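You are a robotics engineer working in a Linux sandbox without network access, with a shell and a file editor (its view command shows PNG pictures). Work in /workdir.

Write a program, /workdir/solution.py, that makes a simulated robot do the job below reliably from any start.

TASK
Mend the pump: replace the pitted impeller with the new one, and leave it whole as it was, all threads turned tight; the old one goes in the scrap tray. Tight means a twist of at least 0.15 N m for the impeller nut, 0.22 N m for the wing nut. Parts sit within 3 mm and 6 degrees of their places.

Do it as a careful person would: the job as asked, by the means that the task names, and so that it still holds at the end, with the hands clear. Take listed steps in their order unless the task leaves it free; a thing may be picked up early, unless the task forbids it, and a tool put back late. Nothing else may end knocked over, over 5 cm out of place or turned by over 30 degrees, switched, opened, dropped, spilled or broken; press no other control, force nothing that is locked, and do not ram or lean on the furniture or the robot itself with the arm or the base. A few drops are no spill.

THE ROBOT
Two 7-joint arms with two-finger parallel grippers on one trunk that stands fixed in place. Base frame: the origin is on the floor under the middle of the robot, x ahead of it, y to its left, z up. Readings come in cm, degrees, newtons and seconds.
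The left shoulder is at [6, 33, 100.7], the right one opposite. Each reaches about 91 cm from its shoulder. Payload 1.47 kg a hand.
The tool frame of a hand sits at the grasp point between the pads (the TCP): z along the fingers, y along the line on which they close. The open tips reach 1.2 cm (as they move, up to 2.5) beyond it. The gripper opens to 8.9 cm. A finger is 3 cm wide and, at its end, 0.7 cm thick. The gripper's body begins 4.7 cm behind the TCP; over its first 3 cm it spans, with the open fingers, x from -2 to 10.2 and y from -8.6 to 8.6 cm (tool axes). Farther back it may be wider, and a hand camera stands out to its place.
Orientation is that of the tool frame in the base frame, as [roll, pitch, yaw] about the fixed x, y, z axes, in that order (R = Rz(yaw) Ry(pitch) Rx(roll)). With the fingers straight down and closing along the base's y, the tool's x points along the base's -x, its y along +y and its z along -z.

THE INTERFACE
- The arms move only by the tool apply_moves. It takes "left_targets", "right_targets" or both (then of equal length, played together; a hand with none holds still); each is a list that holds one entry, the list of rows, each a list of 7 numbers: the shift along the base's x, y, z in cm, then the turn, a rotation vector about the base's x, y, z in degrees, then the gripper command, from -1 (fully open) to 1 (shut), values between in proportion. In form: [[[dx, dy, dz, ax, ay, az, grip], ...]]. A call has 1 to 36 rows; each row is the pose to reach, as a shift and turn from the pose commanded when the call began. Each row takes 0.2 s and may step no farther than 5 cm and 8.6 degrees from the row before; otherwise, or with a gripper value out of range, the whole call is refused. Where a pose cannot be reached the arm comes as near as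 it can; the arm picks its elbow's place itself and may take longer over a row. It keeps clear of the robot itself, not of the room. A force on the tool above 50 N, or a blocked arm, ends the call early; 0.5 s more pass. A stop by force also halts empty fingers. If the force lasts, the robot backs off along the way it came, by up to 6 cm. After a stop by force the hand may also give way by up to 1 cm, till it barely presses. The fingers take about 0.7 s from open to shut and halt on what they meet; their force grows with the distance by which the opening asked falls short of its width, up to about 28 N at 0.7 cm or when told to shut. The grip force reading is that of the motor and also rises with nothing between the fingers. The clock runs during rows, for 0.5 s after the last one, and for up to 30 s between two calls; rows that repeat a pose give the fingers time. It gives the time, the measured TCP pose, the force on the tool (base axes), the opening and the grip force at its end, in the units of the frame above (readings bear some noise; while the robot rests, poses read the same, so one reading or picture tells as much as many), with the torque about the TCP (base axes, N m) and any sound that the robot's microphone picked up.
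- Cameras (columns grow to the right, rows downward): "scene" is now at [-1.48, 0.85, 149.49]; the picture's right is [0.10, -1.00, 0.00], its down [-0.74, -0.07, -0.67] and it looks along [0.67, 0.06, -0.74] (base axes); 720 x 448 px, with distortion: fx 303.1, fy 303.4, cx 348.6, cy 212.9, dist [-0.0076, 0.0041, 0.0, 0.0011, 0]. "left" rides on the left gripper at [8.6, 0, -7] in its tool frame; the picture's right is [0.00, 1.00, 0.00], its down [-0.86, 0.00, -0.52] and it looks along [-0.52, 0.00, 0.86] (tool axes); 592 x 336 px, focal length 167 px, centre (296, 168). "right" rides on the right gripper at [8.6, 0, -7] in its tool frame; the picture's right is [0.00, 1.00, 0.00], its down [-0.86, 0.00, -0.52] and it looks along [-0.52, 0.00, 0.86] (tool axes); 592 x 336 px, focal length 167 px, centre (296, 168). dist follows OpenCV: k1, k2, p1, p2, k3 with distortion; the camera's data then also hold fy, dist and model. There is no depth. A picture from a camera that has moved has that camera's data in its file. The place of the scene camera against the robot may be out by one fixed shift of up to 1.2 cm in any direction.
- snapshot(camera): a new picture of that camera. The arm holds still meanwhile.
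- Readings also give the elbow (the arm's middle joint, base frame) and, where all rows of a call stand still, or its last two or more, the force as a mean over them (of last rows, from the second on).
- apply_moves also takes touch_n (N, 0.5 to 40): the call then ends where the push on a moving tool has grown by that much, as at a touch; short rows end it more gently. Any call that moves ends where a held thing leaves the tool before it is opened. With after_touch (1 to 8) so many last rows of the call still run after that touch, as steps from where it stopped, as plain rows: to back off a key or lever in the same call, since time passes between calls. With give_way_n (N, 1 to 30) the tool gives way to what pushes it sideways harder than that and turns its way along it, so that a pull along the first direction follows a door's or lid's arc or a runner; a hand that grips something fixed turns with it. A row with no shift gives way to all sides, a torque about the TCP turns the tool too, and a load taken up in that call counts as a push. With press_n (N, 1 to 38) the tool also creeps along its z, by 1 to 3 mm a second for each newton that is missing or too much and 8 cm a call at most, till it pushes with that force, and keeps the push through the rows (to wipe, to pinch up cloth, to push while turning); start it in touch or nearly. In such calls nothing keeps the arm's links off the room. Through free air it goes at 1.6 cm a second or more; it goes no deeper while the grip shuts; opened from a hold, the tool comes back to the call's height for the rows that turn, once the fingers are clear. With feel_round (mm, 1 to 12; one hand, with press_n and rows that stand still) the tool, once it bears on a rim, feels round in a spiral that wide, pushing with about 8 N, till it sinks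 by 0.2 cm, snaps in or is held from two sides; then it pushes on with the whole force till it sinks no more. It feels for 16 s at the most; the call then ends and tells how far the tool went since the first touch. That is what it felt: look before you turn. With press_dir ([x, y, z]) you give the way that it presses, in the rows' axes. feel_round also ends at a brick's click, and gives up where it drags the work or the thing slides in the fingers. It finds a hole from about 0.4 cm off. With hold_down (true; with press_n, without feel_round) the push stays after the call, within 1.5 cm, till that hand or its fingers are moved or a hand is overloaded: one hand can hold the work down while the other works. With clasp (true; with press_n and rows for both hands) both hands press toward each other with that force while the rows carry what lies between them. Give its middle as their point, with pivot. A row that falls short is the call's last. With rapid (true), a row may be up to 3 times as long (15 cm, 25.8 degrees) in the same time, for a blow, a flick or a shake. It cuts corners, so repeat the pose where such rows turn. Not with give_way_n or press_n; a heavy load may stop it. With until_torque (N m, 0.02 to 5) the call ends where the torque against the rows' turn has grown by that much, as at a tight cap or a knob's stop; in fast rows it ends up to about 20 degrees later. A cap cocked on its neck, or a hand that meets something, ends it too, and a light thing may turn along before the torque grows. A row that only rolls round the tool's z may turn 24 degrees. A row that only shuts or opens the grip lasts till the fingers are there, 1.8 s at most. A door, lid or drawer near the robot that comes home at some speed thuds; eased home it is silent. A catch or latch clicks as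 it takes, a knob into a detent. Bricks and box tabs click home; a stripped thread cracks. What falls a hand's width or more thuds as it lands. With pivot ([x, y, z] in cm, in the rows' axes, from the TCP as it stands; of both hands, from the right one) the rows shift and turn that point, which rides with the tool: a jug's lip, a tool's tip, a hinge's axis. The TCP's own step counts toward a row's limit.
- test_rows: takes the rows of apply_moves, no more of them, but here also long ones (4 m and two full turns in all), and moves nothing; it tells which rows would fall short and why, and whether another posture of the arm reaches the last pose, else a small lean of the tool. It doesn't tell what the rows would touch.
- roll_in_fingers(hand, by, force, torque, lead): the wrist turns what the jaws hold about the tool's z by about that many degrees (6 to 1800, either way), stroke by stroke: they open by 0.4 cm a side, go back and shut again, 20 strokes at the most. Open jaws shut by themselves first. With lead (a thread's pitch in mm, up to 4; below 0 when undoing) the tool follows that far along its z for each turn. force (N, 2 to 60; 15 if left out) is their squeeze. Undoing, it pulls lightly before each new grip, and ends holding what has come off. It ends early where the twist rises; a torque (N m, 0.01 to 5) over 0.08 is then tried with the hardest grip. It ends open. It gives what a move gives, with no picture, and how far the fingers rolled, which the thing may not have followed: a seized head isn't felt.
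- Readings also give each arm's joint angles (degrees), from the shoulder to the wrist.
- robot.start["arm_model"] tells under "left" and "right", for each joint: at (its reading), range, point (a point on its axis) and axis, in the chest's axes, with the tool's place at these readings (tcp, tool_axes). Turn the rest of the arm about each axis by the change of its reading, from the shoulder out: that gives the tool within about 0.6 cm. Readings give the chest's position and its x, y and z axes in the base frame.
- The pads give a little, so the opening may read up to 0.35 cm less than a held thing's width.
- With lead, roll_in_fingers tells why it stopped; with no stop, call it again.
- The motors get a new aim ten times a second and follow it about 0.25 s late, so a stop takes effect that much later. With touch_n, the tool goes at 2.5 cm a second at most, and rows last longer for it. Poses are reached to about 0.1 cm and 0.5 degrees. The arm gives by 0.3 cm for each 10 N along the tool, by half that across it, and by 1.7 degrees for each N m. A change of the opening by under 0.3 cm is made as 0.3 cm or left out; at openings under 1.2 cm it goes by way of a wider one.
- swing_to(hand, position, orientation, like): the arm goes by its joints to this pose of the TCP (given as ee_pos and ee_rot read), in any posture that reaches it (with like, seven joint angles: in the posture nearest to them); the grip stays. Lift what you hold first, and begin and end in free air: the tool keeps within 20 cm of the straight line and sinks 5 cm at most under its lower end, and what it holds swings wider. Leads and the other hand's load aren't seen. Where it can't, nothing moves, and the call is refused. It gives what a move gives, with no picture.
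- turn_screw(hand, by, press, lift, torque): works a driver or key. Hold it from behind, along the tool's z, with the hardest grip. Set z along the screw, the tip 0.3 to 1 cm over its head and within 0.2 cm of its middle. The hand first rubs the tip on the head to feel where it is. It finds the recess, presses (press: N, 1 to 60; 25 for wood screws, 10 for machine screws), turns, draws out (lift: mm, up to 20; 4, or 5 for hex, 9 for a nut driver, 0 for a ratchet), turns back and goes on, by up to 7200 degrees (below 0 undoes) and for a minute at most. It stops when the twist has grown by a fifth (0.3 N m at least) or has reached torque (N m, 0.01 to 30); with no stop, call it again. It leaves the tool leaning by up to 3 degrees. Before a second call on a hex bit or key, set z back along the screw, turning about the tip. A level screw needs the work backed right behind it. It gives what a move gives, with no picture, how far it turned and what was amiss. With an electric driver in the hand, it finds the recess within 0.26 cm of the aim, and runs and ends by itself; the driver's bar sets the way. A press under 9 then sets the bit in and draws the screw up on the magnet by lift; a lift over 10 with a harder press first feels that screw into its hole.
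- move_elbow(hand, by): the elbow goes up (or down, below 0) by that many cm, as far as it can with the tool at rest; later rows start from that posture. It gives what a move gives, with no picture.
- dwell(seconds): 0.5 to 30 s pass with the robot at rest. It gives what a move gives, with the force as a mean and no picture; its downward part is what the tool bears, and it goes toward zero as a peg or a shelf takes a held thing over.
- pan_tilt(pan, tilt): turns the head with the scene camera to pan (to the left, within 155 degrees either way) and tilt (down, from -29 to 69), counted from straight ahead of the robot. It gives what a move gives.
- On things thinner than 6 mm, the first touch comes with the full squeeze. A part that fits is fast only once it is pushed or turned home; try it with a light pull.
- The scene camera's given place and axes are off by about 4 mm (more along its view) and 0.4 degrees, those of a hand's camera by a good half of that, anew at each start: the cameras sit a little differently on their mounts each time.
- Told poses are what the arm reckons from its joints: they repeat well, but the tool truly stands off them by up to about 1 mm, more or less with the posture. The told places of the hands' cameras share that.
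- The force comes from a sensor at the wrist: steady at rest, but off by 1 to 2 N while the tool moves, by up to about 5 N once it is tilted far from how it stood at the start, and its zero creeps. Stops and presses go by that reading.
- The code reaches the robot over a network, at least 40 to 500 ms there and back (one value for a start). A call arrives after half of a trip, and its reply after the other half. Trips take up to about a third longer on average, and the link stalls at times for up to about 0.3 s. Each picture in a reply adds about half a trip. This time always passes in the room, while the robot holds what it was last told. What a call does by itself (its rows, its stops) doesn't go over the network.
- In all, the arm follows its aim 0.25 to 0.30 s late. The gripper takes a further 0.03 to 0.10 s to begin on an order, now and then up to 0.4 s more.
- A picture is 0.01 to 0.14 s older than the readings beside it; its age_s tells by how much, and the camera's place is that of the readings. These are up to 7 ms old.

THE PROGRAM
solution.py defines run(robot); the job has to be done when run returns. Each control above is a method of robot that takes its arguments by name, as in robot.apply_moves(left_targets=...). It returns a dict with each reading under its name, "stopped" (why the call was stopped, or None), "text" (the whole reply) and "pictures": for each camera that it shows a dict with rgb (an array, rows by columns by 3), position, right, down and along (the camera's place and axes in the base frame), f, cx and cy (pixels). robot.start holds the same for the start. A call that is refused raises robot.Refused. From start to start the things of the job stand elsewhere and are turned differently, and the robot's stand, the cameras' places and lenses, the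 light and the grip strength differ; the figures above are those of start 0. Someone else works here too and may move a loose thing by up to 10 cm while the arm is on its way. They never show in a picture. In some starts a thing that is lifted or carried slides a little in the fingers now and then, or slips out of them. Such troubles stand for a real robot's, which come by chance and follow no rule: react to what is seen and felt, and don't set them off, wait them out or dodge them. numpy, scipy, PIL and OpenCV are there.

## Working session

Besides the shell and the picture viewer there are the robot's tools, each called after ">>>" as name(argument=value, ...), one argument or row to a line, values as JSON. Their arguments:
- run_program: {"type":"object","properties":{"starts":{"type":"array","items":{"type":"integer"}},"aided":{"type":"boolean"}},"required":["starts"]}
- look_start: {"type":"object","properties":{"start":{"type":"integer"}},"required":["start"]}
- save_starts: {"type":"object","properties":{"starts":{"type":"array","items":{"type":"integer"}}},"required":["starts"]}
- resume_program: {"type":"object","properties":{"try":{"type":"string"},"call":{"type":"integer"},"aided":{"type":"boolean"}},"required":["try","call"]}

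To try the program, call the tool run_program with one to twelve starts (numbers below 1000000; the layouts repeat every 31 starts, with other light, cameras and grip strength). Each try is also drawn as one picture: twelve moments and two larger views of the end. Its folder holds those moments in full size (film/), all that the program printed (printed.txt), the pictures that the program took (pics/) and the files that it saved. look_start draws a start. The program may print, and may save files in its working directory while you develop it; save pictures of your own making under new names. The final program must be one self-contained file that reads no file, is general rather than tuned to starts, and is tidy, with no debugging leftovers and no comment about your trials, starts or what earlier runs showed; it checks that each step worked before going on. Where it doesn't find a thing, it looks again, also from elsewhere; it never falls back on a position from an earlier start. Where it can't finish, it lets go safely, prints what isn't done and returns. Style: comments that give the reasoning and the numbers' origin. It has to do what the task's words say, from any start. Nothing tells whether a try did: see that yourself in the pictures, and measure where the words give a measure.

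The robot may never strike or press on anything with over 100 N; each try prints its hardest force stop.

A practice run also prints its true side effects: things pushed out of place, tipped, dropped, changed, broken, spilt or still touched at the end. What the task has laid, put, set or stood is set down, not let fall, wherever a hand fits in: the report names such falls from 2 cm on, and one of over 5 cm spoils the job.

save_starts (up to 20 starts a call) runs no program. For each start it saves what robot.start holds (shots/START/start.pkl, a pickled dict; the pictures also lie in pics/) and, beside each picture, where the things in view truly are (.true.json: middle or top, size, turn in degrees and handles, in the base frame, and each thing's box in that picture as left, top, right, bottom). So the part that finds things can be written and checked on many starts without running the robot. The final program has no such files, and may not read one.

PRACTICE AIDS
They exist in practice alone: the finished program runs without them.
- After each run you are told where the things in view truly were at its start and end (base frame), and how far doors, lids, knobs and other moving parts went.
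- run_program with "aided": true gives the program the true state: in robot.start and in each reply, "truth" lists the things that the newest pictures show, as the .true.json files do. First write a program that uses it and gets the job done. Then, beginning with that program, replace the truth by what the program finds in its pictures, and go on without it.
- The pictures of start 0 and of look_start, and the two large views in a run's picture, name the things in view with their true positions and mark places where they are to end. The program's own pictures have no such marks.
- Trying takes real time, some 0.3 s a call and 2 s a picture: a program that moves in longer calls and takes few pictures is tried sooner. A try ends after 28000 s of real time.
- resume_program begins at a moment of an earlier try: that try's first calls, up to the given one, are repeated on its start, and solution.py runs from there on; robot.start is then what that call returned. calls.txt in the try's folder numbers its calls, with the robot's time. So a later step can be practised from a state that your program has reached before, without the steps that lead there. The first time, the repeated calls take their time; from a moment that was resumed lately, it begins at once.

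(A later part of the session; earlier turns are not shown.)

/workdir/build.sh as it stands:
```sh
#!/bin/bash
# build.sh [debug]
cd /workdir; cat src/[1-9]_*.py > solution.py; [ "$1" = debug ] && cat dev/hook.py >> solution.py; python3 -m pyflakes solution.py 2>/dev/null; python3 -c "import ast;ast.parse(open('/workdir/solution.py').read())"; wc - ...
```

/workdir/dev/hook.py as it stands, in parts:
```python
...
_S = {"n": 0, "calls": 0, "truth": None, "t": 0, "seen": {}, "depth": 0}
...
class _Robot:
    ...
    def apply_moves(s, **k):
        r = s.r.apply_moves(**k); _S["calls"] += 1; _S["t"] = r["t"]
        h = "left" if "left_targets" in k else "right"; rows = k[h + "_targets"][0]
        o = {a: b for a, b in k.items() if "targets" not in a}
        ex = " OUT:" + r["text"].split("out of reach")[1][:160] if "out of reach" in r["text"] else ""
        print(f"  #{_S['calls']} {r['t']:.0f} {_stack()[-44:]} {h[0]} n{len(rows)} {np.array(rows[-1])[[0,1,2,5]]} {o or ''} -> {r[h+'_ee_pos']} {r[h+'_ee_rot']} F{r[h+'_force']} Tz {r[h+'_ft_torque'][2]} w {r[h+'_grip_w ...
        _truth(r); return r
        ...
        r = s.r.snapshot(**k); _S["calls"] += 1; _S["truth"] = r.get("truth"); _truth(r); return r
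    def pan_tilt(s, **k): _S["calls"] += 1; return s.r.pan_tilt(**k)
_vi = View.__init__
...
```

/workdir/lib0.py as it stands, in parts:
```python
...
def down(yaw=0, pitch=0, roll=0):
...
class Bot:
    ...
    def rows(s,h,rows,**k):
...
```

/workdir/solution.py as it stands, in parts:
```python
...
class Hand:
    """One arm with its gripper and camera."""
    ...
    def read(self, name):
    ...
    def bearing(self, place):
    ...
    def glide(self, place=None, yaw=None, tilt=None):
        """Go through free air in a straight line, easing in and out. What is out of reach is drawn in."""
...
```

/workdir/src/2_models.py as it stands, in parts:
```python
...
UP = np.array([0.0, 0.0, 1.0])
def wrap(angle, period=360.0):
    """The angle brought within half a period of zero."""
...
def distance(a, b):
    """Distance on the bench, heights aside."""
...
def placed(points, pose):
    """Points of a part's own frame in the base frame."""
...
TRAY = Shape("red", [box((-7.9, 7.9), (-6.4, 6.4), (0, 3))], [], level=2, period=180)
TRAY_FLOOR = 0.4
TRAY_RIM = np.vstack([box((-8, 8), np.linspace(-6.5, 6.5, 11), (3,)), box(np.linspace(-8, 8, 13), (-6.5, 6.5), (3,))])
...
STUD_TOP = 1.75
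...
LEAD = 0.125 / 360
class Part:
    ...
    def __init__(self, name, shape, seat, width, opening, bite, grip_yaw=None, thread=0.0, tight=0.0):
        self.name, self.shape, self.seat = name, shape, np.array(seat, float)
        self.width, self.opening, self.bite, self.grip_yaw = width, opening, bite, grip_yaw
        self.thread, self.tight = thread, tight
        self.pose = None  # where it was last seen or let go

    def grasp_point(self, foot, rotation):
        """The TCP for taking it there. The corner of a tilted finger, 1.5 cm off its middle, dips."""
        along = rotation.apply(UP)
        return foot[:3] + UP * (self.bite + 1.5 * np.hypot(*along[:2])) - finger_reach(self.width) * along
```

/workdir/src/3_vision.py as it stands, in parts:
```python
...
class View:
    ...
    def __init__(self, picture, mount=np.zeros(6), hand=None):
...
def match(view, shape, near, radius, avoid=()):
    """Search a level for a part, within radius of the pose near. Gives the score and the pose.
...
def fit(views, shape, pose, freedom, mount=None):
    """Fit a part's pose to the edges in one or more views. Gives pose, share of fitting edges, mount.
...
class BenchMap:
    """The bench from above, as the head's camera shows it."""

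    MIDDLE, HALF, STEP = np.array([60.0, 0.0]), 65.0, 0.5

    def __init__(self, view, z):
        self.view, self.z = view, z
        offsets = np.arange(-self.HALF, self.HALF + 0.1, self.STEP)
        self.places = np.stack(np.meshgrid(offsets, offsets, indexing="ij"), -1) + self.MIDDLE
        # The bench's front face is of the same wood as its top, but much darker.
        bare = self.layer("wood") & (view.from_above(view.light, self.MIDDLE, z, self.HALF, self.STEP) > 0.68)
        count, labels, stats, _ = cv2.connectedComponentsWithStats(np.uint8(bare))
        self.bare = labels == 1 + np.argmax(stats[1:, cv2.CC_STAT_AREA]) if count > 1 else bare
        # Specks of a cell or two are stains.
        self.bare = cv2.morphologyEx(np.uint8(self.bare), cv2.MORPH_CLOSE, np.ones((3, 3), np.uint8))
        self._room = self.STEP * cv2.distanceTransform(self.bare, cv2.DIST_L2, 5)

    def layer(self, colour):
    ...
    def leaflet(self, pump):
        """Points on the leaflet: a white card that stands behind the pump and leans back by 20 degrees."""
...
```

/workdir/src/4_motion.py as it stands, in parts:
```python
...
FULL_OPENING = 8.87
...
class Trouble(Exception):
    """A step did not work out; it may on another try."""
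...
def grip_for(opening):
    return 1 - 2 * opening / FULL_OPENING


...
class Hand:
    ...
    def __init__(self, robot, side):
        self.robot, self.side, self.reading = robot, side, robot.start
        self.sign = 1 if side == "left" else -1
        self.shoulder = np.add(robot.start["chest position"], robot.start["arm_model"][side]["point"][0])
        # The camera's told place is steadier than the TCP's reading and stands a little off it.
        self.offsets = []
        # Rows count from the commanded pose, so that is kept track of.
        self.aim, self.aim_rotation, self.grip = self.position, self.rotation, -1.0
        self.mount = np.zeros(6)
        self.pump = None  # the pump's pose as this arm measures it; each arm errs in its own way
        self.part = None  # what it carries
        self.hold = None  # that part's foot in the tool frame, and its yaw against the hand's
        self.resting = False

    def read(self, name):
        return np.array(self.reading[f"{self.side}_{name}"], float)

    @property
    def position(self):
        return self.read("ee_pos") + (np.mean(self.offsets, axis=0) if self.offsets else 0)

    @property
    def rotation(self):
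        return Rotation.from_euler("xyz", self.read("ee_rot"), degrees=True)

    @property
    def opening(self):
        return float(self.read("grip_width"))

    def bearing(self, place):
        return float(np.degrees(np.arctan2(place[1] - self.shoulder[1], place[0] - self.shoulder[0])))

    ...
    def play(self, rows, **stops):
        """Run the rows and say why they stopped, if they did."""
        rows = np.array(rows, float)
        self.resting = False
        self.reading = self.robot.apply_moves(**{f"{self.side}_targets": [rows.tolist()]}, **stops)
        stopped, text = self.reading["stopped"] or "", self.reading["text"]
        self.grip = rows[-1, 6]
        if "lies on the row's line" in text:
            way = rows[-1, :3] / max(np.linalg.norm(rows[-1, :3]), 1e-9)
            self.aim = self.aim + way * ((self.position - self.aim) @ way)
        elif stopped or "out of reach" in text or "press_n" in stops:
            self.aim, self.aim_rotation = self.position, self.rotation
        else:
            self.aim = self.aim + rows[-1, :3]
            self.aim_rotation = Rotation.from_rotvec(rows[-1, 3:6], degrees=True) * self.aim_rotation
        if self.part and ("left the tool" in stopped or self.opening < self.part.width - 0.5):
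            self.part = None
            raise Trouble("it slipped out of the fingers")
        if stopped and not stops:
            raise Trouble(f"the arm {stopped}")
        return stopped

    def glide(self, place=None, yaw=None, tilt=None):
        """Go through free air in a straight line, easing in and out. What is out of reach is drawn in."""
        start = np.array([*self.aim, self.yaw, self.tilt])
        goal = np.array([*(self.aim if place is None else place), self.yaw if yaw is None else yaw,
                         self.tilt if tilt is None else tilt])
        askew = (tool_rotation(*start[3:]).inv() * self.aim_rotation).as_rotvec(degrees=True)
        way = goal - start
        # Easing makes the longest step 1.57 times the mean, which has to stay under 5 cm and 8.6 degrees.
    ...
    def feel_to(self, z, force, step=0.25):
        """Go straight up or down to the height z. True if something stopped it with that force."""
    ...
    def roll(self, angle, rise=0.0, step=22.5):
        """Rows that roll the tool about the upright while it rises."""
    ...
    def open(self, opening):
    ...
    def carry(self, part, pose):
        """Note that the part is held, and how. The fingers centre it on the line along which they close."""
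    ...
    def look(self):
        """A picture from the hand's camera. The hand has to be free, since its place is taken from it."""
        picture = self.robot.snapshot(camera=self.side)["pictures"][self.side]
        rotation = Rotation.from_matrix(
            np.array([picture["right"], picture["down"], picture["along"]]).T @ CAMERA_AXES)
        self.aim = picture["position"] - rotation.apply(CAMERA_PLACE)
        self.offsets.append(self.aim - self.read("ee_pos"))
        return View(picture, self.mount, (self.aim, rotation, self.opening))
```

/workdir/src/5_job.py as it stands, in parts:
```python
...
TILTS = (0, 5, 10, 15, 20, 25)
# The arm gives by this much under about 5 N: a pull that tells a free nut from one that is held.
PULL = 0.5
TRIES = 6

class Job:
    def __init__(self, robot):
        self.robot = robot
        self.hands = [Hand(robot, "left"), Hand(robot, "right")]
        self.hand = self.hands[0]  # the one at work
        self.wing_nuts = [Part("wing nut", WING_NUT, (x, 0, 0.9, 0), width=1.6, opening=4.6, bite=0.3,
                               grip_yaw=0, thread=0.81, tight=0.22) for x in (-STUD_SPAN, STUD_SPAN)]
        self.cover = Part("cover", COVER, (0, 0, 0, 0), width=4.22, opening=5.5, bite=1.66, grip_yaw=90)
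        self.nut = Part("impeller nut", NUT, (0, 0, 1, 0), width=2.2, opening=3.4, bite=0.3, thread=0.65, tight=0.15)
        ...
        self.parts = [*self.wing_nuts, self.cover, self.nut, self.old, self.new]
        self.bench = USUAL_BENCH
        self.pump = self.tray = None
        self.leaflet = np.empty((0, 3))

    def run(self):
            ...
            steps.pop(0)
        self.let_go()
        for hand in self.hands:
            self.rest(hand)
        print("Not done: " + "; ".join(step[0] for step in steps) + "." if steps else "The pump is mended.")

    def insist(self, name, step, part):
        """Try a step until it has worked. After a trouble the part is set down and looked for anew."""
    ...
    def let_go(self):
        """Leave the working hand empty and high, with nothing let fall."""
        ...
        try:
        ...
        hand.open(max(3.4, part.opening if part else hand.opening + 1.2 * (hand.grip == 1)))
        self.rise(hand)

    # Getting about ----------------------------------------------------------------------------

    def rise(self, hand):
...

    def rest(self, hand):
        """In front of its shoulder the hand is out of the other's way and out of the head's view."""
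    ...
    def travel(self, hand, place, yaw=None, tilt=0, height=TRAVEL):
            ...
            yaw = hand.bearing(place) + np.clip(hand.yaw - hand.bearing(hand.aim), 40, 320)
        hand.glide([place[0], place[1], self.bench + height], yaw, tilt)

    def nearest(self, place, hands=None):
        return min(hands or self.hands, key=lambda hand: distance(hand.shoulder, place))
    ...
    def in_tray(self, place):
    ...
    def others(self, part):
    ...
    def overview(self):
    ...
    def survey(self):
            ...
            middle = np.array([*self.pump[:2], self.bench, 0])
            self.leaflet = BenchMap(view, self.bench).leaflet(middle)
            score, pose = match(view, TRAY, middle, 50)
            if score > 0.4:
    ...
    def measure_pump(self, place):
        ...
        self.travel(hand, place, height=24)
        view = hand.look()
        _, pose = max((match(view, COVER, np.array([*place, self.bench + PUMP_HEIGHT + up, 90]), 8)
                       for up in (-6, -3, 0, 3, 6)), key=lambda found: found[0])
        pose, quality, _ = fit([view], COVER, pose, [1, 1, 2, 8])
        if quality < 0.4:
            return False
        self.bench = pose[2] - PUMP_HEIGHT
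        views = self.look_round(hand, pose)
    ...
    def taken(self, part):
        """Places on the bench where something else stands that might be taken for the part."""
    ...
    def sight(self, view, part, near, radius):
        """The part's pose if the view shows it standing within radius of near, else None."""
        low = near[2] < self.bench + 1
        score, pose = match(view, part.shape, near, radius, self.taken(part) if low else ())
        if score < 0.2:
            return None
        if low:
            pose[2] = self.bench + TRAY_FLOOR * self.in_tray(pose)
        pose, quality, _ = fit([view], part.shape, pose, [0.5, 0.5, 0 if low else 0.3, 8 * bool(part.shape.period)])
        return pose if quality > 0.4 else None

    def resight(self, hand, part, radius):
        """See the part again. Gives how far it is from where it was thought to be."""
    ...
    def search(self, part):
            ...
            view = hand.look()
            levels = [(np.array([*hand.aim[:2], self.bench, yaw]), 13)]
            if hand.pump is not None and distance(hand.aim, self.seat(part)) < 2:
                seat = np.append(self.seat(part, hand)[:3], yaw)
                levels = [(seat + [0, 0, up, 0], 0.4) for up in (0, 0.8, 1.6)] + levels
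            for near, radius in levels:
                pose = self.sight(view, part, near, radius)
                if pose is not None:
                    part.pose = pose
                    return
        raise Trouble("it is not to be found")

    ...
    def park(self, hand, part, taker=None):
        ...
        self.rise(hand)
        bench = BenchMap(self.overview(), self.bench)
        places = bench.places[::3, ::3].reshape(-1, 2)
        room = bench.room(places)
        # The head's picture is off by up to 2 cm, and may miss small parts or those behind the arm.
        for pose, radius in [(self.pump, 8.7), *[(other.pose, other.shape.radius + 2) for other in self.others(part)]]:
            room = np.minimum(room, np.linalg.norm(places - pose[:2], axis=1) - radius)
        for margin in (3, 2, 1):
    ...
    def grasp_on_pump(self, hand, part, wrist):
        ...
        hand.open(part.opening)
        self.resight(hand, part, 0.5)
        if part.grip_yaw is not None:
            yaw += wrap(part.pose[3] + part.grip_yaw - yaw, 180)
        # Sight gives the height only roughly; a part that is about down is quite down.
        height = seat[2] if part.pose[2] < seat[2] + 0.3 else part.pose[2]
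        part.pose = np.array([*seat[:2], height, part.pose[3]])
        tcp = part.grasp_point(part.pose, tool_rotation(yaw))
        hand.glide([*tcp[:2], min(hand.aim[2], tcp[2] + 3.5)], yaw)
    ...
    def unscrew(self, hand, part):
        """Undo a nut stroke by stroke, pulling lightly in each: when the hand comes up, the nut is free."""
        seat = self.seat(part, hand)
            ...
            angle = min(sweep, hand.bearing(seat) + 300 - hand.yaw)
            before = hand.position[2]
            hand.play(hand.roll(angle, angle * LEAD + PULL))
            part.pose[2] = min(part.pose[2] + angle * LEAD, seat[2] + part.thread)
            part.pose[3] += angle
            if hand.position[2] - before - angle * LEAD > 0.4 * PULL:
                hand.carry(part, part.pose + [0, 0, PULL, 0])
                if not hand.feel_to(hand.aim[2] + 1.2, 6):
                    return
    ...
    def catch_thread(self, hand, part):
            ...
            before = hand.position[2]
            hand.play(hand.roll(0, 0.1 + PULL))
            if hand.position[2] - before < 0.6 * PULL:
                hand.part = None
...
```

>>> run_program(
  starts=[1,0,6],
)

```text
start 1: the program ran to its end; ended at 182 s after 34 calls; force stops 0; side effects: none; picture: runs/015_start1/film.png
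truly, at the start (base frame, cm): new impeller middle [72.8, -17.4, 75.3], turned 173.0 degrees; pump cover middle [68.0, 10.0, 83.2], turned -90.0 degrees; wing nut middle [68.0, 16.8, 83.4], turned -90.0 degrees; wing nut middle [68.0, 3.2, 83.4], turned -90.0 degrees; scrap tray top [63.6, 30.2, 74.4], turned -115.0 degrees
truly, at the end (base frame, cm): new impeller middle [72.8, -17.4, 75.3], turned 173.0 degrees; pump cover middle [68.0, 10.0, 83.2], turned -90.0 degrees; wing nut middle [68.0, 16.8, 83.4], turned -90.0 degrees; wing nut middle [68.0, 3.2, 83.4], turned -90.0 degrees; scrap tray top [63.6, 30.2, 74.4], turned -115.0 degrees; scrap tray middle [63.6, 30.2, 75.5], turned -115.0 degrees
 109.3] [ 28.   17.8 113.8] 
l 180 30.3 [55.1  0.  92. ] [ 51.6  27.1 -22.1  90.6  11.2  64.4  -7. ] [ 18.5  20.4 124.6] 
l 60 34.4 [55.1 40.  92. ] [  18.2    8.6  -27.5  115.6    4.9   57.  -123.7] [ 15.3  32.5 129. ] 
l 200 40.4 [72.  30.  92.1] [ 24.9  47.9 -39.7  63.5  29.   77.9   6.7] [ 29.6  25.8 117.4] 
l 100 46.3 [67.4 -0.7 92. ] [ 33.4  59.2 -14.   35.3  11.8  86.4 -83.5] [ 29.9  18.8 111.3] 
l 100 51.0 [ 40.   38.  102.7] [ 30.6 -31.6 -31.2 131.5 -16.   76.8 -65. ] [ -2.6  41.2 128. ] 
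l 60 55.5 [67.4  3.3 98. ] [  32.    54.4  -19.    34.5   15.3   92.7 -124.5] [ 29.6  20.3 113.7] 
l 300 66.9 [68.  3. 92.] [ 45.2  59.3 -49.2  46.3  40.8  86.8 105.9] [ 27.8  16.7 112.7] 
l 180 72.8 [55.  -0.  92.1] [ 62.8  30.2 -36.6  90.1  19.1  66.3 -11.7] [ 17.2  18.1 123.9] 
l 60 76.9 [55. 40. 92.] [  34.7   10.6  -45.1  115.5    8.9   57.4 -126.5] [ 15.5  30.9 128.8] 
l 200 82.9 [72.  30.  92.1] [ 29.5  51.7 -50.2  62.7  37.6  80.7   2.9] [ 29.8  24.2 116.2] 
l 100 88.8 [67.4 -0.6 92. ] [ 37.3  60.4 -26.5  35.3  22.6  87.4 -86.3] [ 29.5  18.  111.1] 
l 100 93.5 [ 40.   38.  102.7] [ 43.3 -36.6 -40.1 131.  -22.8  79.5 -58.1] [ -2.   45.2 126.6] 
r 60 98.3 [67.3 -3.3 98. ] [ 18.6  52.9  20.5  37.4 -16.3  91.1 125.1] [ 30.4 -22.8 114.4] 
r 300 109.7 [68.  -3.  92.1] [   6.6   60.7   51.7   44.5  -43.1   88.5 -106. ] [ 32.5 -25.8 112.2] 
r 180 115.0 [55.1  0.1 92. ] [  0.6  32.   42.7  90.2 -22.9  66.6  14.2] [ 24.7 -29.2 123.5] 
r 60 122.3 [ 55. -40.  92.] [-21.    7.8  13.5 115.8  -2.4  56.6 121.7] [ 14.9 -35.1 129. ] 
r 200 129.0 [ 72.  -29.9  92.1] [-17.6  46.4  35.1  64.  -25.1  76.5  -8.1] [ 30.  -37.4 117.8] 
r 100 132.9 [67.4  0.7 92.1] [ 21.9  58.5  19.9  37.5 -17.2  85.6  85.2] [ 30.9 -21.1 111.8] 
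r 100 137.7 [ 40.  -38.  102.7] [-18.7 -27.    8.4 132.4   4.1  74.   75.8] [ -2.  -29.5 129.2] 
r 60 142.2 [67.4 -3.3 98. ] [ 18.5  54.3  22.3  35.1 -18.2  92.6 125.3] [ 30.6 -22.6 113.8] 
r 300 153.8 [68.1 -3.  92.1] [   6.5   61.2   52.5   43.9  -43.9   89.  -105.6] [ 32.6 -25.8 112. ] 
r 180 159.2 [55.  0. 92.] [ -0.4  32.6  44.2  90.  -24.   67.1  14.6] [ 25.  -29.5 123.4] 
r 60 166.6 [ 55.1 -40.   92.1] [-22.3   7.7  14.9 115.9  -2.7  56.4 122.2] [ 14.8 -35.1 129.1] 
r 200 173.3 [ 72.1 -30.   92. ] [-18.1  47.1  36.3  63.4 -26.1  77.2  -7.7] [ 30.1 -37.6 117.6] 
r 100 177.2 [67.3  0.7 92. ] [ 20.6  58.7  23.6  37.9 -20.1  85.6  85.9] [ 31.  -21.3 111.8] 
r 100 181.9 [ 40.  -37.9 102.8] [-19.8 -27.1   9.5 132.4   4.5  74.1  75.8] [ -2.  -29.2 129.1]

start 0: the program ran to its end; ended at 181 s after 34 calls; force stops 0; side effects: none; picture: runs/015_start0/film.png
truly, at the start (base frame, cm): new impeller middle [58.0, -19.8, 75.3], turned -58.0 degrees; pump cover middle [68.0, 5.0, 83.2], turned -90.0 degrees; wing nut middle [68.0, 11.8, 83.4], turned -90.0 degrees; wing nut middle [68.0, -1.8, 83.4], turned -90.0 degrees; scrap tray top [64.1, 23.8, 74.4], turned -69.0 degrees; scrap tray middle [64.1, 23.8, 75.5], turned -69.0 degrees
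truly, at the end (base frame, cm): new impeller middle [58.0, -19.8, 75.3], turned -58.0 degrees; pump cover middle [68.0, 5.0, 83.2], turned -90.0 degrees; wing nut middle [68.0, 11.8, 83.4], turned -90.0 degrees; wing nut middle [68.0, -1.8, 83.4], turned -90.0 degrees; scrap tray top [64.1, 23.8, 74.4], turned -69.0 degrees; scrap tray middle [64.1, 23.8, 75.5], turned -69.0 degrees
53.2 -20.8  47.4  16.7  81.8 113.8] [ 28.7  19.4 114.3] 
l 180 29.8 [55. -0. 92.] [35.5 25.4 -1.8 90.9  0.8 63.6 -0.2] [ 20.2  23.1 124.9] 
l 60 33.9 [54.9 40.  92. ] [   1.3    7.5   -9.9  116.     1.8   56.7 -121.3] [ 15.   33.7 129.1] 
l 200 39.9 [71.9 30.  92. ] [ 16.1  43.7 -22.6  64.5  15.9  74.9  12.2] [ 29.4  28.4 118.5] 
l 100 45.8 [67.3 -0.6 92. ] [ 27.6  57.1   3.1  38.4  -2.7  84.4 -79.2] [ 30.2  20.  112.2] 
l 100 50.5 [ 40.   38.  102.8] [  8.8 -27.6 -14.2 132.3  -6.6  74.4 -73.7] [ -2.8  35.7 129. ] 
l 60 55.0 [67.2  3.3 98.1] [  25.2   52.2    1.8   37.    -1.5   90.9 -119.7] [ 29.8  21.6 114.5] 
l 300 66.5 [68.  3. 92.] [ 39.   55.3 -31.5  46.3  25.6  83.8 110.8] [ 28.4  18.4 113.7] 
l 180 72.4 [55.  0. 92.] [ 47.8  26.2 -17.2  90.9   8.5  64.1  -5.3] [ 18.9  21.1 124.8] 
l 60 76.5 [55.  40.  92.1] [  14.4    8.   -23.6  116.     4.1   56.6 -123.2] [ 15.1  32.8 129. ] 
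l 200 82.4 [72. 30. 92.] [ 23.5  46.7 -36.3  64.1  26.   76.8   7.7] [ 29.4  26.2 117.7] 
l 100 88.3 [67.4 -0.6 92. ] [ 32.6  57.8 -10.9  37.6   9.1  85.  -82.7] [ 29.7  19.  111.9] 
l 100 93.0 [ 39.9  38.  102.8] [ 25.7 -30.7 -27.5 132.  -14.1  75.9 -66.8] [ -2.8  39.9 128.3] 
r 60 97.6 [67.4 -3.3 98. ] [ 18.8  53.8  20.6  36.  -16.4  92.  124.6] [ 30.5 -22.7 114. ] 
r 300 109.0 [68. -3. 92.] [   5.8   59.9   51.2   46.4  -42.3   87.2 -105.6] [ 32.5 -26.2 112.5] 
r 180 114.3 [55.  0. 92.] [  1.3  31.9  42.1  90.  -22.9  67.   13.9] [ 24.7 -29.1 123.5] 
r 60 121.7 [ 55. -40.  92.] [-20.6   7.7  12.9 115.9  -1.9  56.5 121.3] [ 14.8 -35.1 129. ] 
r 200 128.4 [ 72. -30.  92.] [-16.8  46.4  33.9  63.5 -24.6  76.9  -8.8] [ 30.  -37.2 117.8] 
r 100 132.3 [67.3  0.7 92. ] [ 21.8  59.5  21.1  35.8 -18.   86.7  84.9] [ 31.1 -21.  111.3] 
r 100 137.0 [ 40.  -38.  102.7] [-17.1 -26.5   7.1 132.    3.4  74.5  76.6] [ -1.9 -29.9 129.2] 
r 60 141.5 [67.3 -3.3 98. ] [ 18.6  53.4  21.1  36.7 -16.8  91.6 124.9] [ 30.5 -22.8 114.2] 
r 300 152.9 [68. -3. 92.] [   5.9   60.1   51.4   46.   -42.4   87.5 -105.9] [ 32.5 -26.1 112.5] 
r 180 158.3 [55.1 -0.  92. ] [ -0.4  32.9  44.6  89.7 -24.6  67.6  14.9] [ 25.1 -29.5 123.3] 
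r 60 165.6 [ 55. -40.  92.] [-21.1   7.8  13.4 115.7  -2.1  56.8 121.5] [ 14.9 -35.1 129. ] 
r 200 172.3 [ 72. -30.  92.] [-18.   46.9  36.1  63.5 -26.   77.2  -7.8] [ 30.1 -37.6 117.6] 
r 100 176.2 [67.3  0.7 92. ] [ 21.2  59.8  23.1  35.7 -19.7  86.9  85.7] [ 31.1 -21.  111.3] 
r 100 180.9 [ 40.  -38.  102.7] [-19.4 -26.9   9.1 132.3   4.2  74.3  75.9] [ -1.9 -29.4 129.2]

start 6: the program ran to its end; ended at 175 s after 34 calls; force stops 0; side effects: none; picture: runs/015_start6/film.png
truly, at the start (base frame, cm): new impeller middle [58.5, -17.2, 75.3], turned 35.0 degrees; pump cover middle [68.0, 0.0, 83.2], turned -90.0 degrees; wing nut middle [68.0, 6.8, 83.4], turned -90.0 degrees; wing nut middle [68.0, -6.8, 83.4], turned -90.0 degrees; scrap tray top [65.4, 16.8, 74.4], turned -24.0 degrees; scrap tray middle [65.4, 16.8, 75.5], turned -24.0 degrees
truly, at the end (base frame, cm): new impeller middle [58.5, -17.2, 75.3], turned 35.0 degrees; pump cover middle [68.0, 0.0, 83.2], turned -90.0 degrees; wing nut middle [68.0, 6.8, 83.4], turned -90.0 degrees; wing nut middle [68.0, -6.8, 83.4], turned -90.0 degrees; scrap tray top [65.4, 16.8, 74.4], turned -24.0 degrees; scrap tray middle [65.4, 16.8, 75.5], turned -24.0 degrees
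 110.7] [ 28.2  18.3 114.1] 
l 180 29.3 [55.   0.  92.1] [ 44.3  26.  -12.8  90.6   6.5  64.2  -4.1] [ 19.3  21.7 124.8] 
l 60 33.1 [55.  40.1 92.1] [  10.7    8.2  -19.8  115.5    3.3   57.2 -122.2] [ 15.2  33.1 129. ] 
l 200 38.8 [72.  30.1 92. ] [ 22.   46.2 -33.9  63.9  24.7  76.6   8.5] [ 29.5  26.7 117.8] 
l 100 44.5 [67.4 -0.6 92.1] [ 31.7  58.3  -8.9  36.3   7.6  85.8 -82.1] [ 30.   19.2 111.7] 
l 100 49.0 [ 39.9  38.  102.8] [ 23.1 -29.8 -25.6 131.8 -12.6  75.8 -67.9] [ -2.7  39.2 128.5] 
l 60 53.4 [67.3  3.4 98.1] [  29.5   53.1  -10.6   35.7    8.3   91.7 -122.2] [ 29.6  20.8 114.2] 
l 300 64.3 [68.   3.1 92.1] [ 43.9  57.4 -44.   47.3  36.   85.2 107.6] [ 27.8  17.1 113.3] 
l 180 70.1 [55.   0.  92.1] [ 57.8  28.4 -29.9  90.5  15.1  65.2  -9. ] [ 17.8  19.2 124.3] 
l 60 74.0 [55.  40.1 92.1] [  28.1    9.6  -38.1  115.5    7.1   57.4 -125.3] [ 15.4  31.7 128.9] 
l 200 79.6 [72.  30.1 92. ] [ 27.6  49.7 -45.5  63.3  33.8  79.2   4.6] [ 29.7  24.9 116.8] 
l 100 85.5 [67.3 -0.7 92.1] [ 35.4  59.  -19.6  36.3  16.5  86.4 -84.5] [ 29.6  18.4 111.5] 
l 100 90.0 [ 40.   38.1 102.8] [ 36.6 -33.9 -35.6 131.3 -19.1  78.1 -61.4] [ -2.4  43.1 127.4] 
r 60 94.3 [67.3 -3.3 98. ] [ 18.8  54.1  20.9  35.4 -16.5  92.5 125.2] [ 30.6 -22.7 113.9] 
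r 300 105.3 [68. -3. 92.] [   6.    58.6   48.8   47.7  -40.2   85.9 -105.7] [ 32.3 -26.3 113. ] 
r 180 110.4 [55.  -0.1 92. ] [  1.4  31.9  41.9  89.8 -22.7  67.3  13.9] [ 24.7 -29.  123.5] 
r 60 117.5 [ 55.  -40.1  92. ] [-20.5   7.6  12.6 116.   -1.5  56.5 121.1] [ 14.8 -35.1 129.1] 
r 200 124.0 [ 72.  -30.1  92. ] [-16.9  46.3  33.8  63.7 -24.5  76.8  -8.4] [ 30.  -37.2 117.8] 
r 100 127.7 [67.4  0.6 92. ] [ 21.7  59.5  21.3  35.8 -18.1  86.8  85.3] [ 31.1 -21.  111.4] 
r 100 132.2 [ 40.  -38.1 102.8] [-17.3 -26.6   7.1 132.1   3.5  74.5  76.7] [ -1.9 -29.9 129.2] 
r 60 136.5 [67.3 -3.3 98.1] [ 18.2  53.   21.3  37.3 -16.6  91.4 125.2] [ 30.4 -22.9 114.4] 
r 300 147.5 [68. -3. 92.] [   5.3   59.9   52.1   47.   -43.3   87.2 -105.3] [ 32.5 -26.4 112.6] 
r 180 152.6 [54.9 -0.1 92. ] [ -0.4  32.7  44.5  89.7 -24.3  67.9  15. ] [ 25.  -29.5 123.3] 
r 60 159.7 [ 55. -40.  92.] [-21.3   7.6  13.4 116.   -1.5  56.6 121. ] [ 14.8 -35.1 129.1] 
r 200 166.2 [ 72. -30.  92.] [-17.8  46.7  35.6  63.7 -25.8  77.1  -7.7] [ 30.  -37.5 117.7] 
r 100 169.9 [67.3  0.6 92. ] [ 21.3  59.8  22.7  35.7 -19.5  87.1  85.9] [ 31.1 -21.  111.3] 
r 100 174.4 [ 39.9 -38.  102.7] [-18.9 -26.9   8.6 132.3   4.1  74.3  75.9] [ -1.9 -29.5 129.2]
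```

```bash
cd /workdir; grep -E "start|swung|REF" runs/015_start1/printed.txt; head -8 runs/015_start1/printed.txt; cat src/[1-4]_*.py > solution.py; cat >> solution.py <<'E'
np.set_printoptions(precision=2, suppress=True, linewidth=220)
def run(robot):
    hands=[Hand(robot,"left"),Hand(robot,"right")]
    def show(h,tag): print(h.side[0],tag,h.reading["t"],h.position,h.read("ee_rot"),h.read("joint angles"),h.read("elbow"),"OUT" if "out of reach" in h.reading["text"] else "")
    def up(h):
        try:
            h.reading=robot.move_elbow(hand=h.side,by=15)
            print("   ",h.reading["stopped"],[l for l in h.reading["text"].split("\n") if not l.startswith(("left","right","chest","head"))])
        except robot.Refused as e: print("REF",e)
        show(h,"up")
    for h in hands:
        s=h.sign
        show(h,"start"); up(h)
        for p,psi in (([68,3*s,92],60),([68,3*s,92],300),([55,0,92],180),([40,38*s,102.7],100)):
            h.glide(np.array(p,float),h.bearing(p)+psi,0); show(h,str(psi)); up(h)
E
```

```text
l start 0.0 [ 38.   26.4 112. ] [  84.1  -48.1  -42.   116.2  -30.7  101.5 -133.8] [  7.5  52.5 123.2] 
l swung 2.3 [ 40.   38.  102.7] [  15.4  -28.4  -19.4  132.2   -9.4   74.9 -110.9] [ -2.8  37.2 128.8] 
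r start 0.0 [ 37.1 -12.6 110.3] [  58.2  -21.8  -19.7  114.6   -7.2   85.9 -139.6] [  4.2 -39.3 129.7] 
r swung 8.5 [ 39.9 -38.  102.7] [-15.1 -26.5   5.4 132.3   2.7  74.2 117.3] [ -2.  -30.3 129.3] 
l start 0.0 [ 38.   26.4 112. ] [  84.1  -48.1  -42.   116.2  -30.7  101.5 -133.8] [  7.5  52.5 123.2] 
t: 2.3
left_ee_pos: [39.96, 38.0, 102.65]
left_ee_rot: [-179.9, 0.0, -111.6]
left_force: [-0.3, 0.0, 0.4]
left_ft_torque: [-0.01, -0.05, 0.01]
left_grip_width: 8.88
left_gripper_force: 0.0
```

>>> run_program(
  starts=[1],
  aided=true,
)

```text
start 1: the program ran to its end; ended at 75 s after 21 calls; force stops 0; side effects: none; picture: runs/016_start1/film.png
truly, at the start (base frame, cm): new impeller middle [72.8, -17.4, 75.3], turned 173.0 degrees; pump cover middle [68.0, 10.0, 83.2], turned -90.0 degrees; wing nut middle [68.0, 16.8, 83.4], turned -90.0 degrees; wing nut middle [68.0, 3.2, 83.4], turned -90.0 degrees; scrap tray top [63.6, 30.2, 74.4], turned -115.0 degrees
truly, at the end (base frame, cm): new impeller middle [72.8, -17.4, 75.3], turned 173.0 degrees; pump cover middle [68.0, 10.0, 83.2], turned -90.0 degrees; wing nut middle [68.0, 16.8, 83.4], turned -90.0 degrees; wing nut middle [68.0, 3.2, 83.4], turned -90.0 degrees; scrap tray top [63.6, 30.2, 74.4], turned -115.0 degrees; scrap tray middle [63.6, 30.2, 75.5], turned -115.0 degrees
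9   0.1 179.9] [  29.5  -29.3  -12.6  118.5   -6.2   90.1 -161.5] [ -2.01  38.88 128.82] OUT
l 60 6.2 [68.03  2.96 91.98] [ 179.7    0.  -145.9] [  29.4   52.3   -7.8   47.1    6.1   81.1 -122.3] [ 29.29  20.69 114.48] 
    None ['t: 7.4']
l up 7.4 [68.01  2.98 91.99] [ 179.7    0.  -145.9] [  29.4   52.2   -7.8   47.2    6.1   81.1 -122.4] [ 29.29  20.69 114.48] OUT
l 300 18.9 [67.99  2.95 91.97] [179.8   0.   94.1] [ 43.4  57.3 -42.4  47.2  34.7  84.8 107.7] [ 27.9   17.19 113.3 ] 
    None ['t: 20.5']
l up 20.5 [68.    2.95 91.99] [179.9   0.   94. ] [ 33.1  52.2 -16.   48.3  12.7  80.7 115.1] [ 28.81  19.91 114.68] OUT
l 180 26.5 [54.97 -0.02 92.04] [180.    0.1 -33.8] [29.2 25.6  6.  90.7 -2.9 63.9  2. ] [ 20.9  24.1 124.9] 
    None ['t: 27.7']
l up 27.7 [54.97 -0.03 92.04] [180.    0.1 -33.8] [29.2 25.6  6.  90.7 -2.9 63.9  2. ] [ 20.9  24.1 124.9] OUT
l 100 32.1 [ 39.96  38.   102.73] [-179.8   -0.2  -71.6] [  9.1 -27.6 -14.4 132.3  -6.7  74.4 -73.5] [ -2.69  35.7  129.  ] 
    None ['t: 33.3']
l up 33.3 [ 39.97  38.   102.72] [-179.8   -0.2  -71.6] [  9.1 -27.6 -14.4 132.3  -6.7  74.4 -73.5] [ -2.69  35.7  129.  ] OUT
r start 0.0 [ 37.13 -12.62 110.35] [-180.     0.1  179.9] [  58.2  -21.8  -19.7  114.6   -7.2   85.9 -139.6] [  4.18 -39.32 129.7 ] 
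    None ['t: 34.6']
r up 34.6 [ 37.13 -12.62 110.35] [-180.     0.1  179.9] [  58.2  -21.8  -19.7  114.6   -7.2   85.9 -139.6] [  4.18 -39.32 129.7 ] OUT
r 60 47.1 [68.04 -3.02 92.02] [-180.    -0.2  -94.1] [ 39.6  55.3 -32.5  46.7  26.3  83.4 110.5] [ 28.29 -18.21 113.7 ] 
    None ['t: 48.5']
r up 48.5 [68.03 -3.   92.03] [-180.    -0.1  -94. ] [ 36.3  53.6 -23.9  47.3  19.1  82.  112.8] [ 28.59 -19.11 114.18] OUT
r 300 59.9 [68.01 -3.05 92.04] [-180.     0.1  145.7] [  19.    52.2   15.1   48.1  -12.1   80.9 -115.4] [ 30.4 -23.1 114.6] 
    None ['t: 61.1']
r up 61.1 [68.01 -3.05 92.04] [-180.     0.1  145.7] [  19.    52.2   15.1   48.1  -12.1   80.9 -115.4] [ 30.4 -23.1 114.6] OUT
r 180 66.4 [54.97  0.02 91.99] [-179.9   -0.2   33.8] [35.9 25.2 -2.3 91.2  1.2 63.3 -0.6] [ 20.11 -23.11 125.  ] 
    None ['t: 67.6']
r up 67.6 [54.99  0.01 91.99] [-179.9   -0.2   33.9] [35.8 25.2 -2.3 91.2  1.2 63.3 -0.7] [ 20.11 -23.11 125.  ] OUT
r 100 73.4 [ 39.95 -37.96 102.74] [-179.8   -0.1  -88.6] [ 12.7 -28.  -17.2 132.3  -8.3  74.7  88.2] [ -2.8  -36.6  128.91] 
    None ['t: 74.6']
r up 74.6 [ 39.96 -37.95 102.73] [-179.9   -0.1  -88.5] [ 12.8 -28.  -17.2 132.2  -8.4  74.7  88.2] [ -2.8  -36.6  128.91] OUT
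```

```bash
cd /workdir; cat runs/016_start1/printed.txt
```

```text
l start 0.0 [ 37.97  26.44 111.95] [-180.     0.2 -180. ] [  84.1  -48.1  -42.   116.2  -30.7  101.5 -133.8] [  7.49  52.51 123.21] 
    None ['t: 1.9']
l up 1.9 [ 37.97  26.39 111.91] [179.9   0.1 179.9] [  29.5  -29.3  -12.6  118.5   -6.2   90.1 -161.5] [ -2.01  38.88 128.82] OUT
l 60 6.2 [68.03  2.96 91.98] [ 179.7    0.  -145.9] [  29.4   52.3   -7.8   47.1    6.1   81.1 -122.3] [ 29.29  20.69 114.48] 
    None ['t: 7.4']
l up 7.4 [68.01  2.98 91.99] [ 179.7    0.  -145.9] [  29.4   52.2   -7.8   47.2    6.1   81.1 -122.4] [ 29.29  20.69 114.48] OUT
l 300 18.9 [67.99  2.95 91.97] [179.8   0.   94.1] [ 43.4  57.3 -42.4  47.2  34.7  84.8 107.7] [ 27.9   17.19 113.3 ] 
    None ['t: 20.5']
l up 20.5 [68.    2.95 91.99] [179.9   0.   94. ] [ 33.1  52.2 -16.   48.3  12.7  80.7 115.1] [ 28.81  19.91 114.68] OUT
l 180 26.5 [54.97 -0.02 92.04] [180.    0.1 -33.8] [29.2 25.6  6.  90.7 -2.9 63.9  2. ] [ 20.9  24.1 124.9] 
    None ['t: 27.7']
l up 27.7 [54.97 -0.03 92.04] [180.    0.1 -33.8] [29.2 25.6  6.  90.7 -2.9 63.9  2. ] [ 20.9  24.1 124.9] OUT
l 100 32.1 [ 39.96  38.   102.73] [-179.8   -0.2  -71.6] [  9.1 -27.6 -14.4 132.3  -6.7  74.4 -73.5] [ -2.69  35.7  129.  ] 
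    None ['t: 33.3']
l up 33.3 [ 39.97  38.   102.72] [-179.8   -0.2  -71.6] [  9.1 -27.6 -14.4 132.3  -6.7  74.4 -73.5] [ -2.69  35.7  129.  ] OUT
r start 0.0 [ 37.13 -12.62 110.35] [-180.     0.1  179.9] [  58.2  -21.8  -19.7  114.6   -7.2   85.9 -139.6] [  4.18 -39.32 129.7 ] 
    None ['t: 34.6']
r up 34.6 [ 37.13 -12.62 110.35] [-180.     0.1  179.9] [  58.2  -21.8  -19.7  114.6   -7.2   85.9 -139.6] [  4.18 -39.32 129.7 ] OUT
r 60 47.1 [68.04 -3.02 92.02] [-180.    -0.2  -94.1] [ 39.6  55.3 -32.5  46.7  26.3  83.4 110.5] [ 28.29 -18.21 113.7 ] 
    None ['t: 48.5']
r up 48.5 [68.03 -3.   92.03] [-180.    -0.1  -94. ] [ 36.3  53.6 -23.9  47.3  19.1  82.  112.8] [ 28.59 -19.11 114.18] OUT
r 300 59.9 [68.01 -3.05 92.04] [-180.     0.1  145.7] [  19.    52.2   15.1   48.1  -12.1   80.9 -115.4] [ 30.4 -23.1 114.6] 
    None ['t: 61.1']
r up 61.1 [68.01 -3.05 92.04] [-180.     0.1  145.7] [  19.    52.2   15.1   48.1  -12.1   80.9 -115.4] [ 30.4 -23.1 114.6] OUT
r 180 66.4 [54.97  0.02 91.99] [-179.9   -0.2   33.8] [35.9 25.2 -2.3 91.2  1.2 63.3 -0.6] [ 20.11 -23.11 125.  ] 
    None ['t: 67.6']
r up 67.6 [54.99  0.01 91.99] [-179.9   -0.2   33.9] [35.8 25.2 -2.3 91.2  1.2 63.3 -0.7] [ 20.11 -23.11 125.  ] OUT
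r 100 73.4 [ 39.95 -37.96 102.74] [-179.8   -0.1  -88.6] [ 12.7 -28.  -17.2 132.3  -8.3  74.7  88.2] [ -2.8  -36.6  128.91] 
    None ['t: 74.6']
r up 74.6 [ 39.96 -37.95 102.73] [-179.9   -0.1  -88.5] [ 12.8 -28.  -17.2 132.2  -8.4  74.7  88.2] [ -2.8  -36.6  128.91] OUT
```

```bash
cd /workdir; python3 - <<'E'
import re
def sub(f,a,b,n=1):
    s=open(f).read(); assert s.count(a)>=1,(f,a); 
    if n==1: assert s.count(a)==1,(f,a,s.count(a))
    open(f,'w').write(s.replace(a,b))
M='src/4_motion.py'; J='src/5_job.py'; V='src/3_vision.py'
sub(M,"    return 1 - 2 * opening / FULL_OPENING\n","    return 1 - 2 * min(opening / FULL_OPENING, 1)\n")
sub(M,'''        self.grip = rows[-1, 6]
''','''        self.grip = rows[-1, 6]
        fell_short = "out of reach" in text and np.linalg.norm(self.aim + rows[-1, :3] - self.position) > 0.5
''')
sub(M,'''        if stopped and not stops:
            raise Trouble(f"the arm {stopped}")
        return stopped
''','''        if stopped and not stops:
            raise Trouble(f"the arm {stopped}")
        if fell_short and not stopped:
            raise Trouble("the arm fell short")
        return stopped

    def raise_elbow(self):
        """Rolling the wrist makes the elbow wander sideways, which in the end takes a joint to its stop."""
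        if abs(self.read("joint angles")[2]) > 35:
            self.reading = self.robot.move_elbow(hand=self.side, by=15)
''')
sub(J,'''            self.rise(hand)
            place = hand.shoulder''','''            self.rise(hand)
            hand.raise_elbow()
            place = hand.shoulder''')
sub(J,'''        hand.glide([place[0], place[1], self.bench + height], yaw, tilt)
''','''        hand.glide([place[0], place[1], self.bench + height], yaw, tilt)
        hand.raise_elbow()
''')
sub(J,'''# The arm gives by this much under about 5 N: a pull that tells a free nut from one that is held.
PULL = 0.5
''','''# The arm gives by this much under about 6 N: a pull that tells a free nut from one that is held.
PULL = 0.35
''')
sub(J,'''            before = hand.position[2]
            hand.play(hand.roll(angle, angle * LEAD + PULL))
''','''            slack = hand.read("force")[2]
            hand.play(hand.roll(angle, angle * LEAD + PULL))
''') 
sub(J,'''            if hand.position[2] - before - angle * LEAD > 0.4 * PULL:
                hand.carry(part, part.pose + [0, 0, PULL, 0])
                if not hand.feel_to(hand.aim[2] + 1.2, 6):''','''            if hand.read("force")[2] > slack - 2:
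                hand.carry(part, part.pose + [0, 0, PULL, 0])
                if not hand.feel_to(hand.aim[2] + 1.2, 4):''')
sub(J,'''            slack = hand.read("force")[2]
            hand.play(hand.roll(angle, angle * LEAD + PULL))
''','''            hand.play(hand.roll(angle, angle * LEAD + PULL))
''')
sub(J,'''            if hand.read("force")[2] > slack - 2:''','''            if hand.pull < 2:''')
sub(J,'''when the hand comes up, the nut is free''','''when nothing holds against that, it is free''')
sub(J,'''            before = hand.position[2]
            hand.play(hand.roll(0, 0.1 + PULL))
            if hand.position[2] - before < 0.6 * PULL:''','''            hand.play(hand.roll(0, 0.1 + PULL))
            if hand.pull > 2:''')
sub(M,'''    def bearing(self, place):''','''    @property
    def pull(self):
        """How hard something holds the tool down. The sensor's zero creeps, so it is taken anew at each look."""
        return float(self.zero - self.read("force")[2])

    def bearing(self, place):''')
sub(M,'''        self.mount = np.zeros(6)
''','''        self.mount = np.zeros(6)
        self.zero = 0.0
''')
sub(M,'''        self.offsets.append(self.aim - self.read("ee_pos"))
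''','''        self.offsets.append(self.aim - self.read("ee_pos"))
        self.zero = self.read("force")[2]
''')
# bench map
sub(V,'''    """The bench from above, as the head's camera shows it."""''','''    """The bench from above, as the head's camera shows it. An earlier map fills in what an arm hides."""''')
sub(V,"    def __init__(self, view, z):","    def __init__(self, view, z, earlier=None):")
sub(V,'''        # Specks of a cell''','''        if earlier is not None:
            self.bare |= (earlier.bare > 0) & ~self.layer("red") & ~self.layer("brass")
        # Specks of a cell''')
sub(J,'''            self.leaflet = BenchMap(view, self.bench).leaflet(middle)
''','''            self.map = BenchMap(view, self.bench)
            self.leaflet = self.map.leaflet(middle)
''')
sub(J,"        self.pump = self.tray = None\n","        self.pump = self.tray = self.map = None\n")
sub(J,'''        bench = BenchMap(self.overview(), self.bench)
        places''','''        view = self.overview()
        score, tray = match(view, TRAY, self.tray, 14)
        if score > 0.4 and distance(tray, self.tray) > 3:
            self.tray = tray
        bench = BenchMap(view, self.bench, self.map)
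        places''')
sub(J,'''        for pose, radius in [(self.pump, 8.7), *[(other.pose, other.shape.radius + 2) for other in self.others(part)]]:
''','''        for pose, radius in [(self.pump, 8.7), *[(point, 1) for point in placed(TRAY_RIM, self.tray)],
                             *[(other.pose, other.shape.radius + 2) for other in self.others(part)]]:
''')
# seated sight
sub(J,'''        """The part's pose if the view shows it standing within radius of near, else None."""
        low = near[2] < self.bench + 1
        score, pose = match(view, part.shape, near, radius, self.taken(part) if low else ())
        if score < 0.2:
            return None
        if low:
            pose[2] = self.bench + TRAY_FLOOR * self.in_tray(pose)
        pose, quality, _ = fit([view], part.shape, pose, [0.5, 0.5, 0 if low else 0.3, 8 * bool(part.shape.period)])
        return pose if quality > 0.4 else None
''','''        """The part's pose if the view shows it standing on the bench within radius of near, else None."""
        score, pose = match(view, part.shape, near, radius, self.taken(part))
        if score < 0.2:
            return None
        pose[2] = self.bench + TRAY_FLOOR * self.in_tray(pose)
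        pose, quality, _ = fit([view], part.shape, pose, [0.5, 0.5, 0, 8 * bool(part.shape.period)])
        return pose if quality > 0.4 else None

    def sight_on_pump(self, hand, view, part):
        """The part's pose if the view shows it on its seat or higher up on its stud or shaft, else None."""
        found = [(0.35, None)]
        for up in np.arange(0, max(part.thread, STUD_TOP - part.seat[2] - 0.4) + 0.2, 0.4):
            near = np.append(self.seat(part, hand)[:3] + up * UP, part.pose[3])
            score, pose = match(view, part.shape, near, 0.1)
            if score > 0.2:
                pose, quality, _ = fit([view], part.shape, np.append(near[:3], pose[3]),
                                       [0.03, 0.03, 0.4, 8 * bool(part.shape.period)])
                found.append((quality, pose))
        return max(found, key=lambda entry: entry[0])[1]
''')
sub(J,'''            levels = [(np.array([*hand.aim[:2], self.bench, yaw]), 13)]
            if hand.pump is not None and distance(hand.aim, self.seat(part)) < 2:
                seat = np.append(self.seat(part, hand)[:3], yaw)
                levels = [(seat + [0, 0, up, 0], 0.4) for up in (0, 0.8, 1.6)] + levels
            for near, radius in levels:
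                pose = self.sight(view, part, near, radius)
                if pose is not None:
                    part.pose = pose
                    return
''','''            pose = None
            if part.pose is not None and hand.pump is not None and distance(hand.aim, self.seat(part)) < 2:
                pose = self.sight_on_pump(hand, view, part)
            if pose is None:
                pose = self.sight(view, part, np.array([*hand.aim[:2], self.bench, yaw]), 13)
            if pose is not None:
                part.pose = pose
                return
''')
sub(J,'''        self.resight(hand, part, 0.5)
        if part.grip_yaw is not None:
            yaw += wrap(part.pose[3] + part.grip_yaw - yaw, 180)
        # Sight gives the height only roughly; a part that is about down is quite down.
        height = seat[2] if part.pose[2] < seat[2] + 0.3 else part.pose[2]
        part.pose = np.array([*seat[:2], height, part.pose[3]])
''','''        pose = self.sight_on_pump(hand, hand.look(), part)
        if pose is None:
            raise Trouble("it is not on the pump")
        if part.grip_yaw is not None:
            yaw += wrap(pose[3] + part.grip_yaw - yaw, 180)
        # Sight gives the height only roughly; a part that is about down is quite down.
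        part.pose = np.array([*seat[:2], seat[2] if pose[2] < seat[2] + 0.3 else pose[2], pose[3]])
''')
sub(J,'''        view = hand.look()
        _, pose = match(view, part.shape, np.append(seat[:3], part.pose[3]), 0.1)
        pose[:2] = seat[:2]
        part.pose, quality, _ = fit([view], part.shape, pose, [0.03, 0.03, 0.5, 8 * bool(part.shape.period)])
        if quality < 0.35 or abs(part.pose[2] - seat[2]) > 0.3:
            raise Trouble("it is not down on its seat")
''','''        pose = self.sight_on_pump(hand, hand.look(), part)
        if pose is None or abs(pose[2] - seat[2]) > 0.3:
            raise Trouble("it is not down on its seat")
        part.pose = pose
''')
sub(J,'''        self.let_go()
        for hand in self.hands:
            self.rest(hand)
        print(''','''        self.insist("take the hands away", self.withdraw, None)
        print(''')
sub(J,'''    # Getting about''','''    def withdraw(self):
        self.let_go()
        for hand in self.hands:
            self.rest(hand)

    # Getting about''')
H='dev/hook.py'
sub(H,'''    def pan_tilt(''','''    def move_elbow(s, **k):
        r = s.r.move_elbow(**k); _S["calls"] += 1; print(f"  #{_S['calls']} elbow", k, r[k["hand"] + "_joint angles"]); return r
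    def pan_tilt(''')
sub(H,"""q7 {r[h+'_joint angles'][6]}""","""q {r[h+'_joint angles'][2]:.0f} {r[h+'_joint angles'][6]:.0f}""")
E
./build.sh debug
```

```text
1352 solution.py
```

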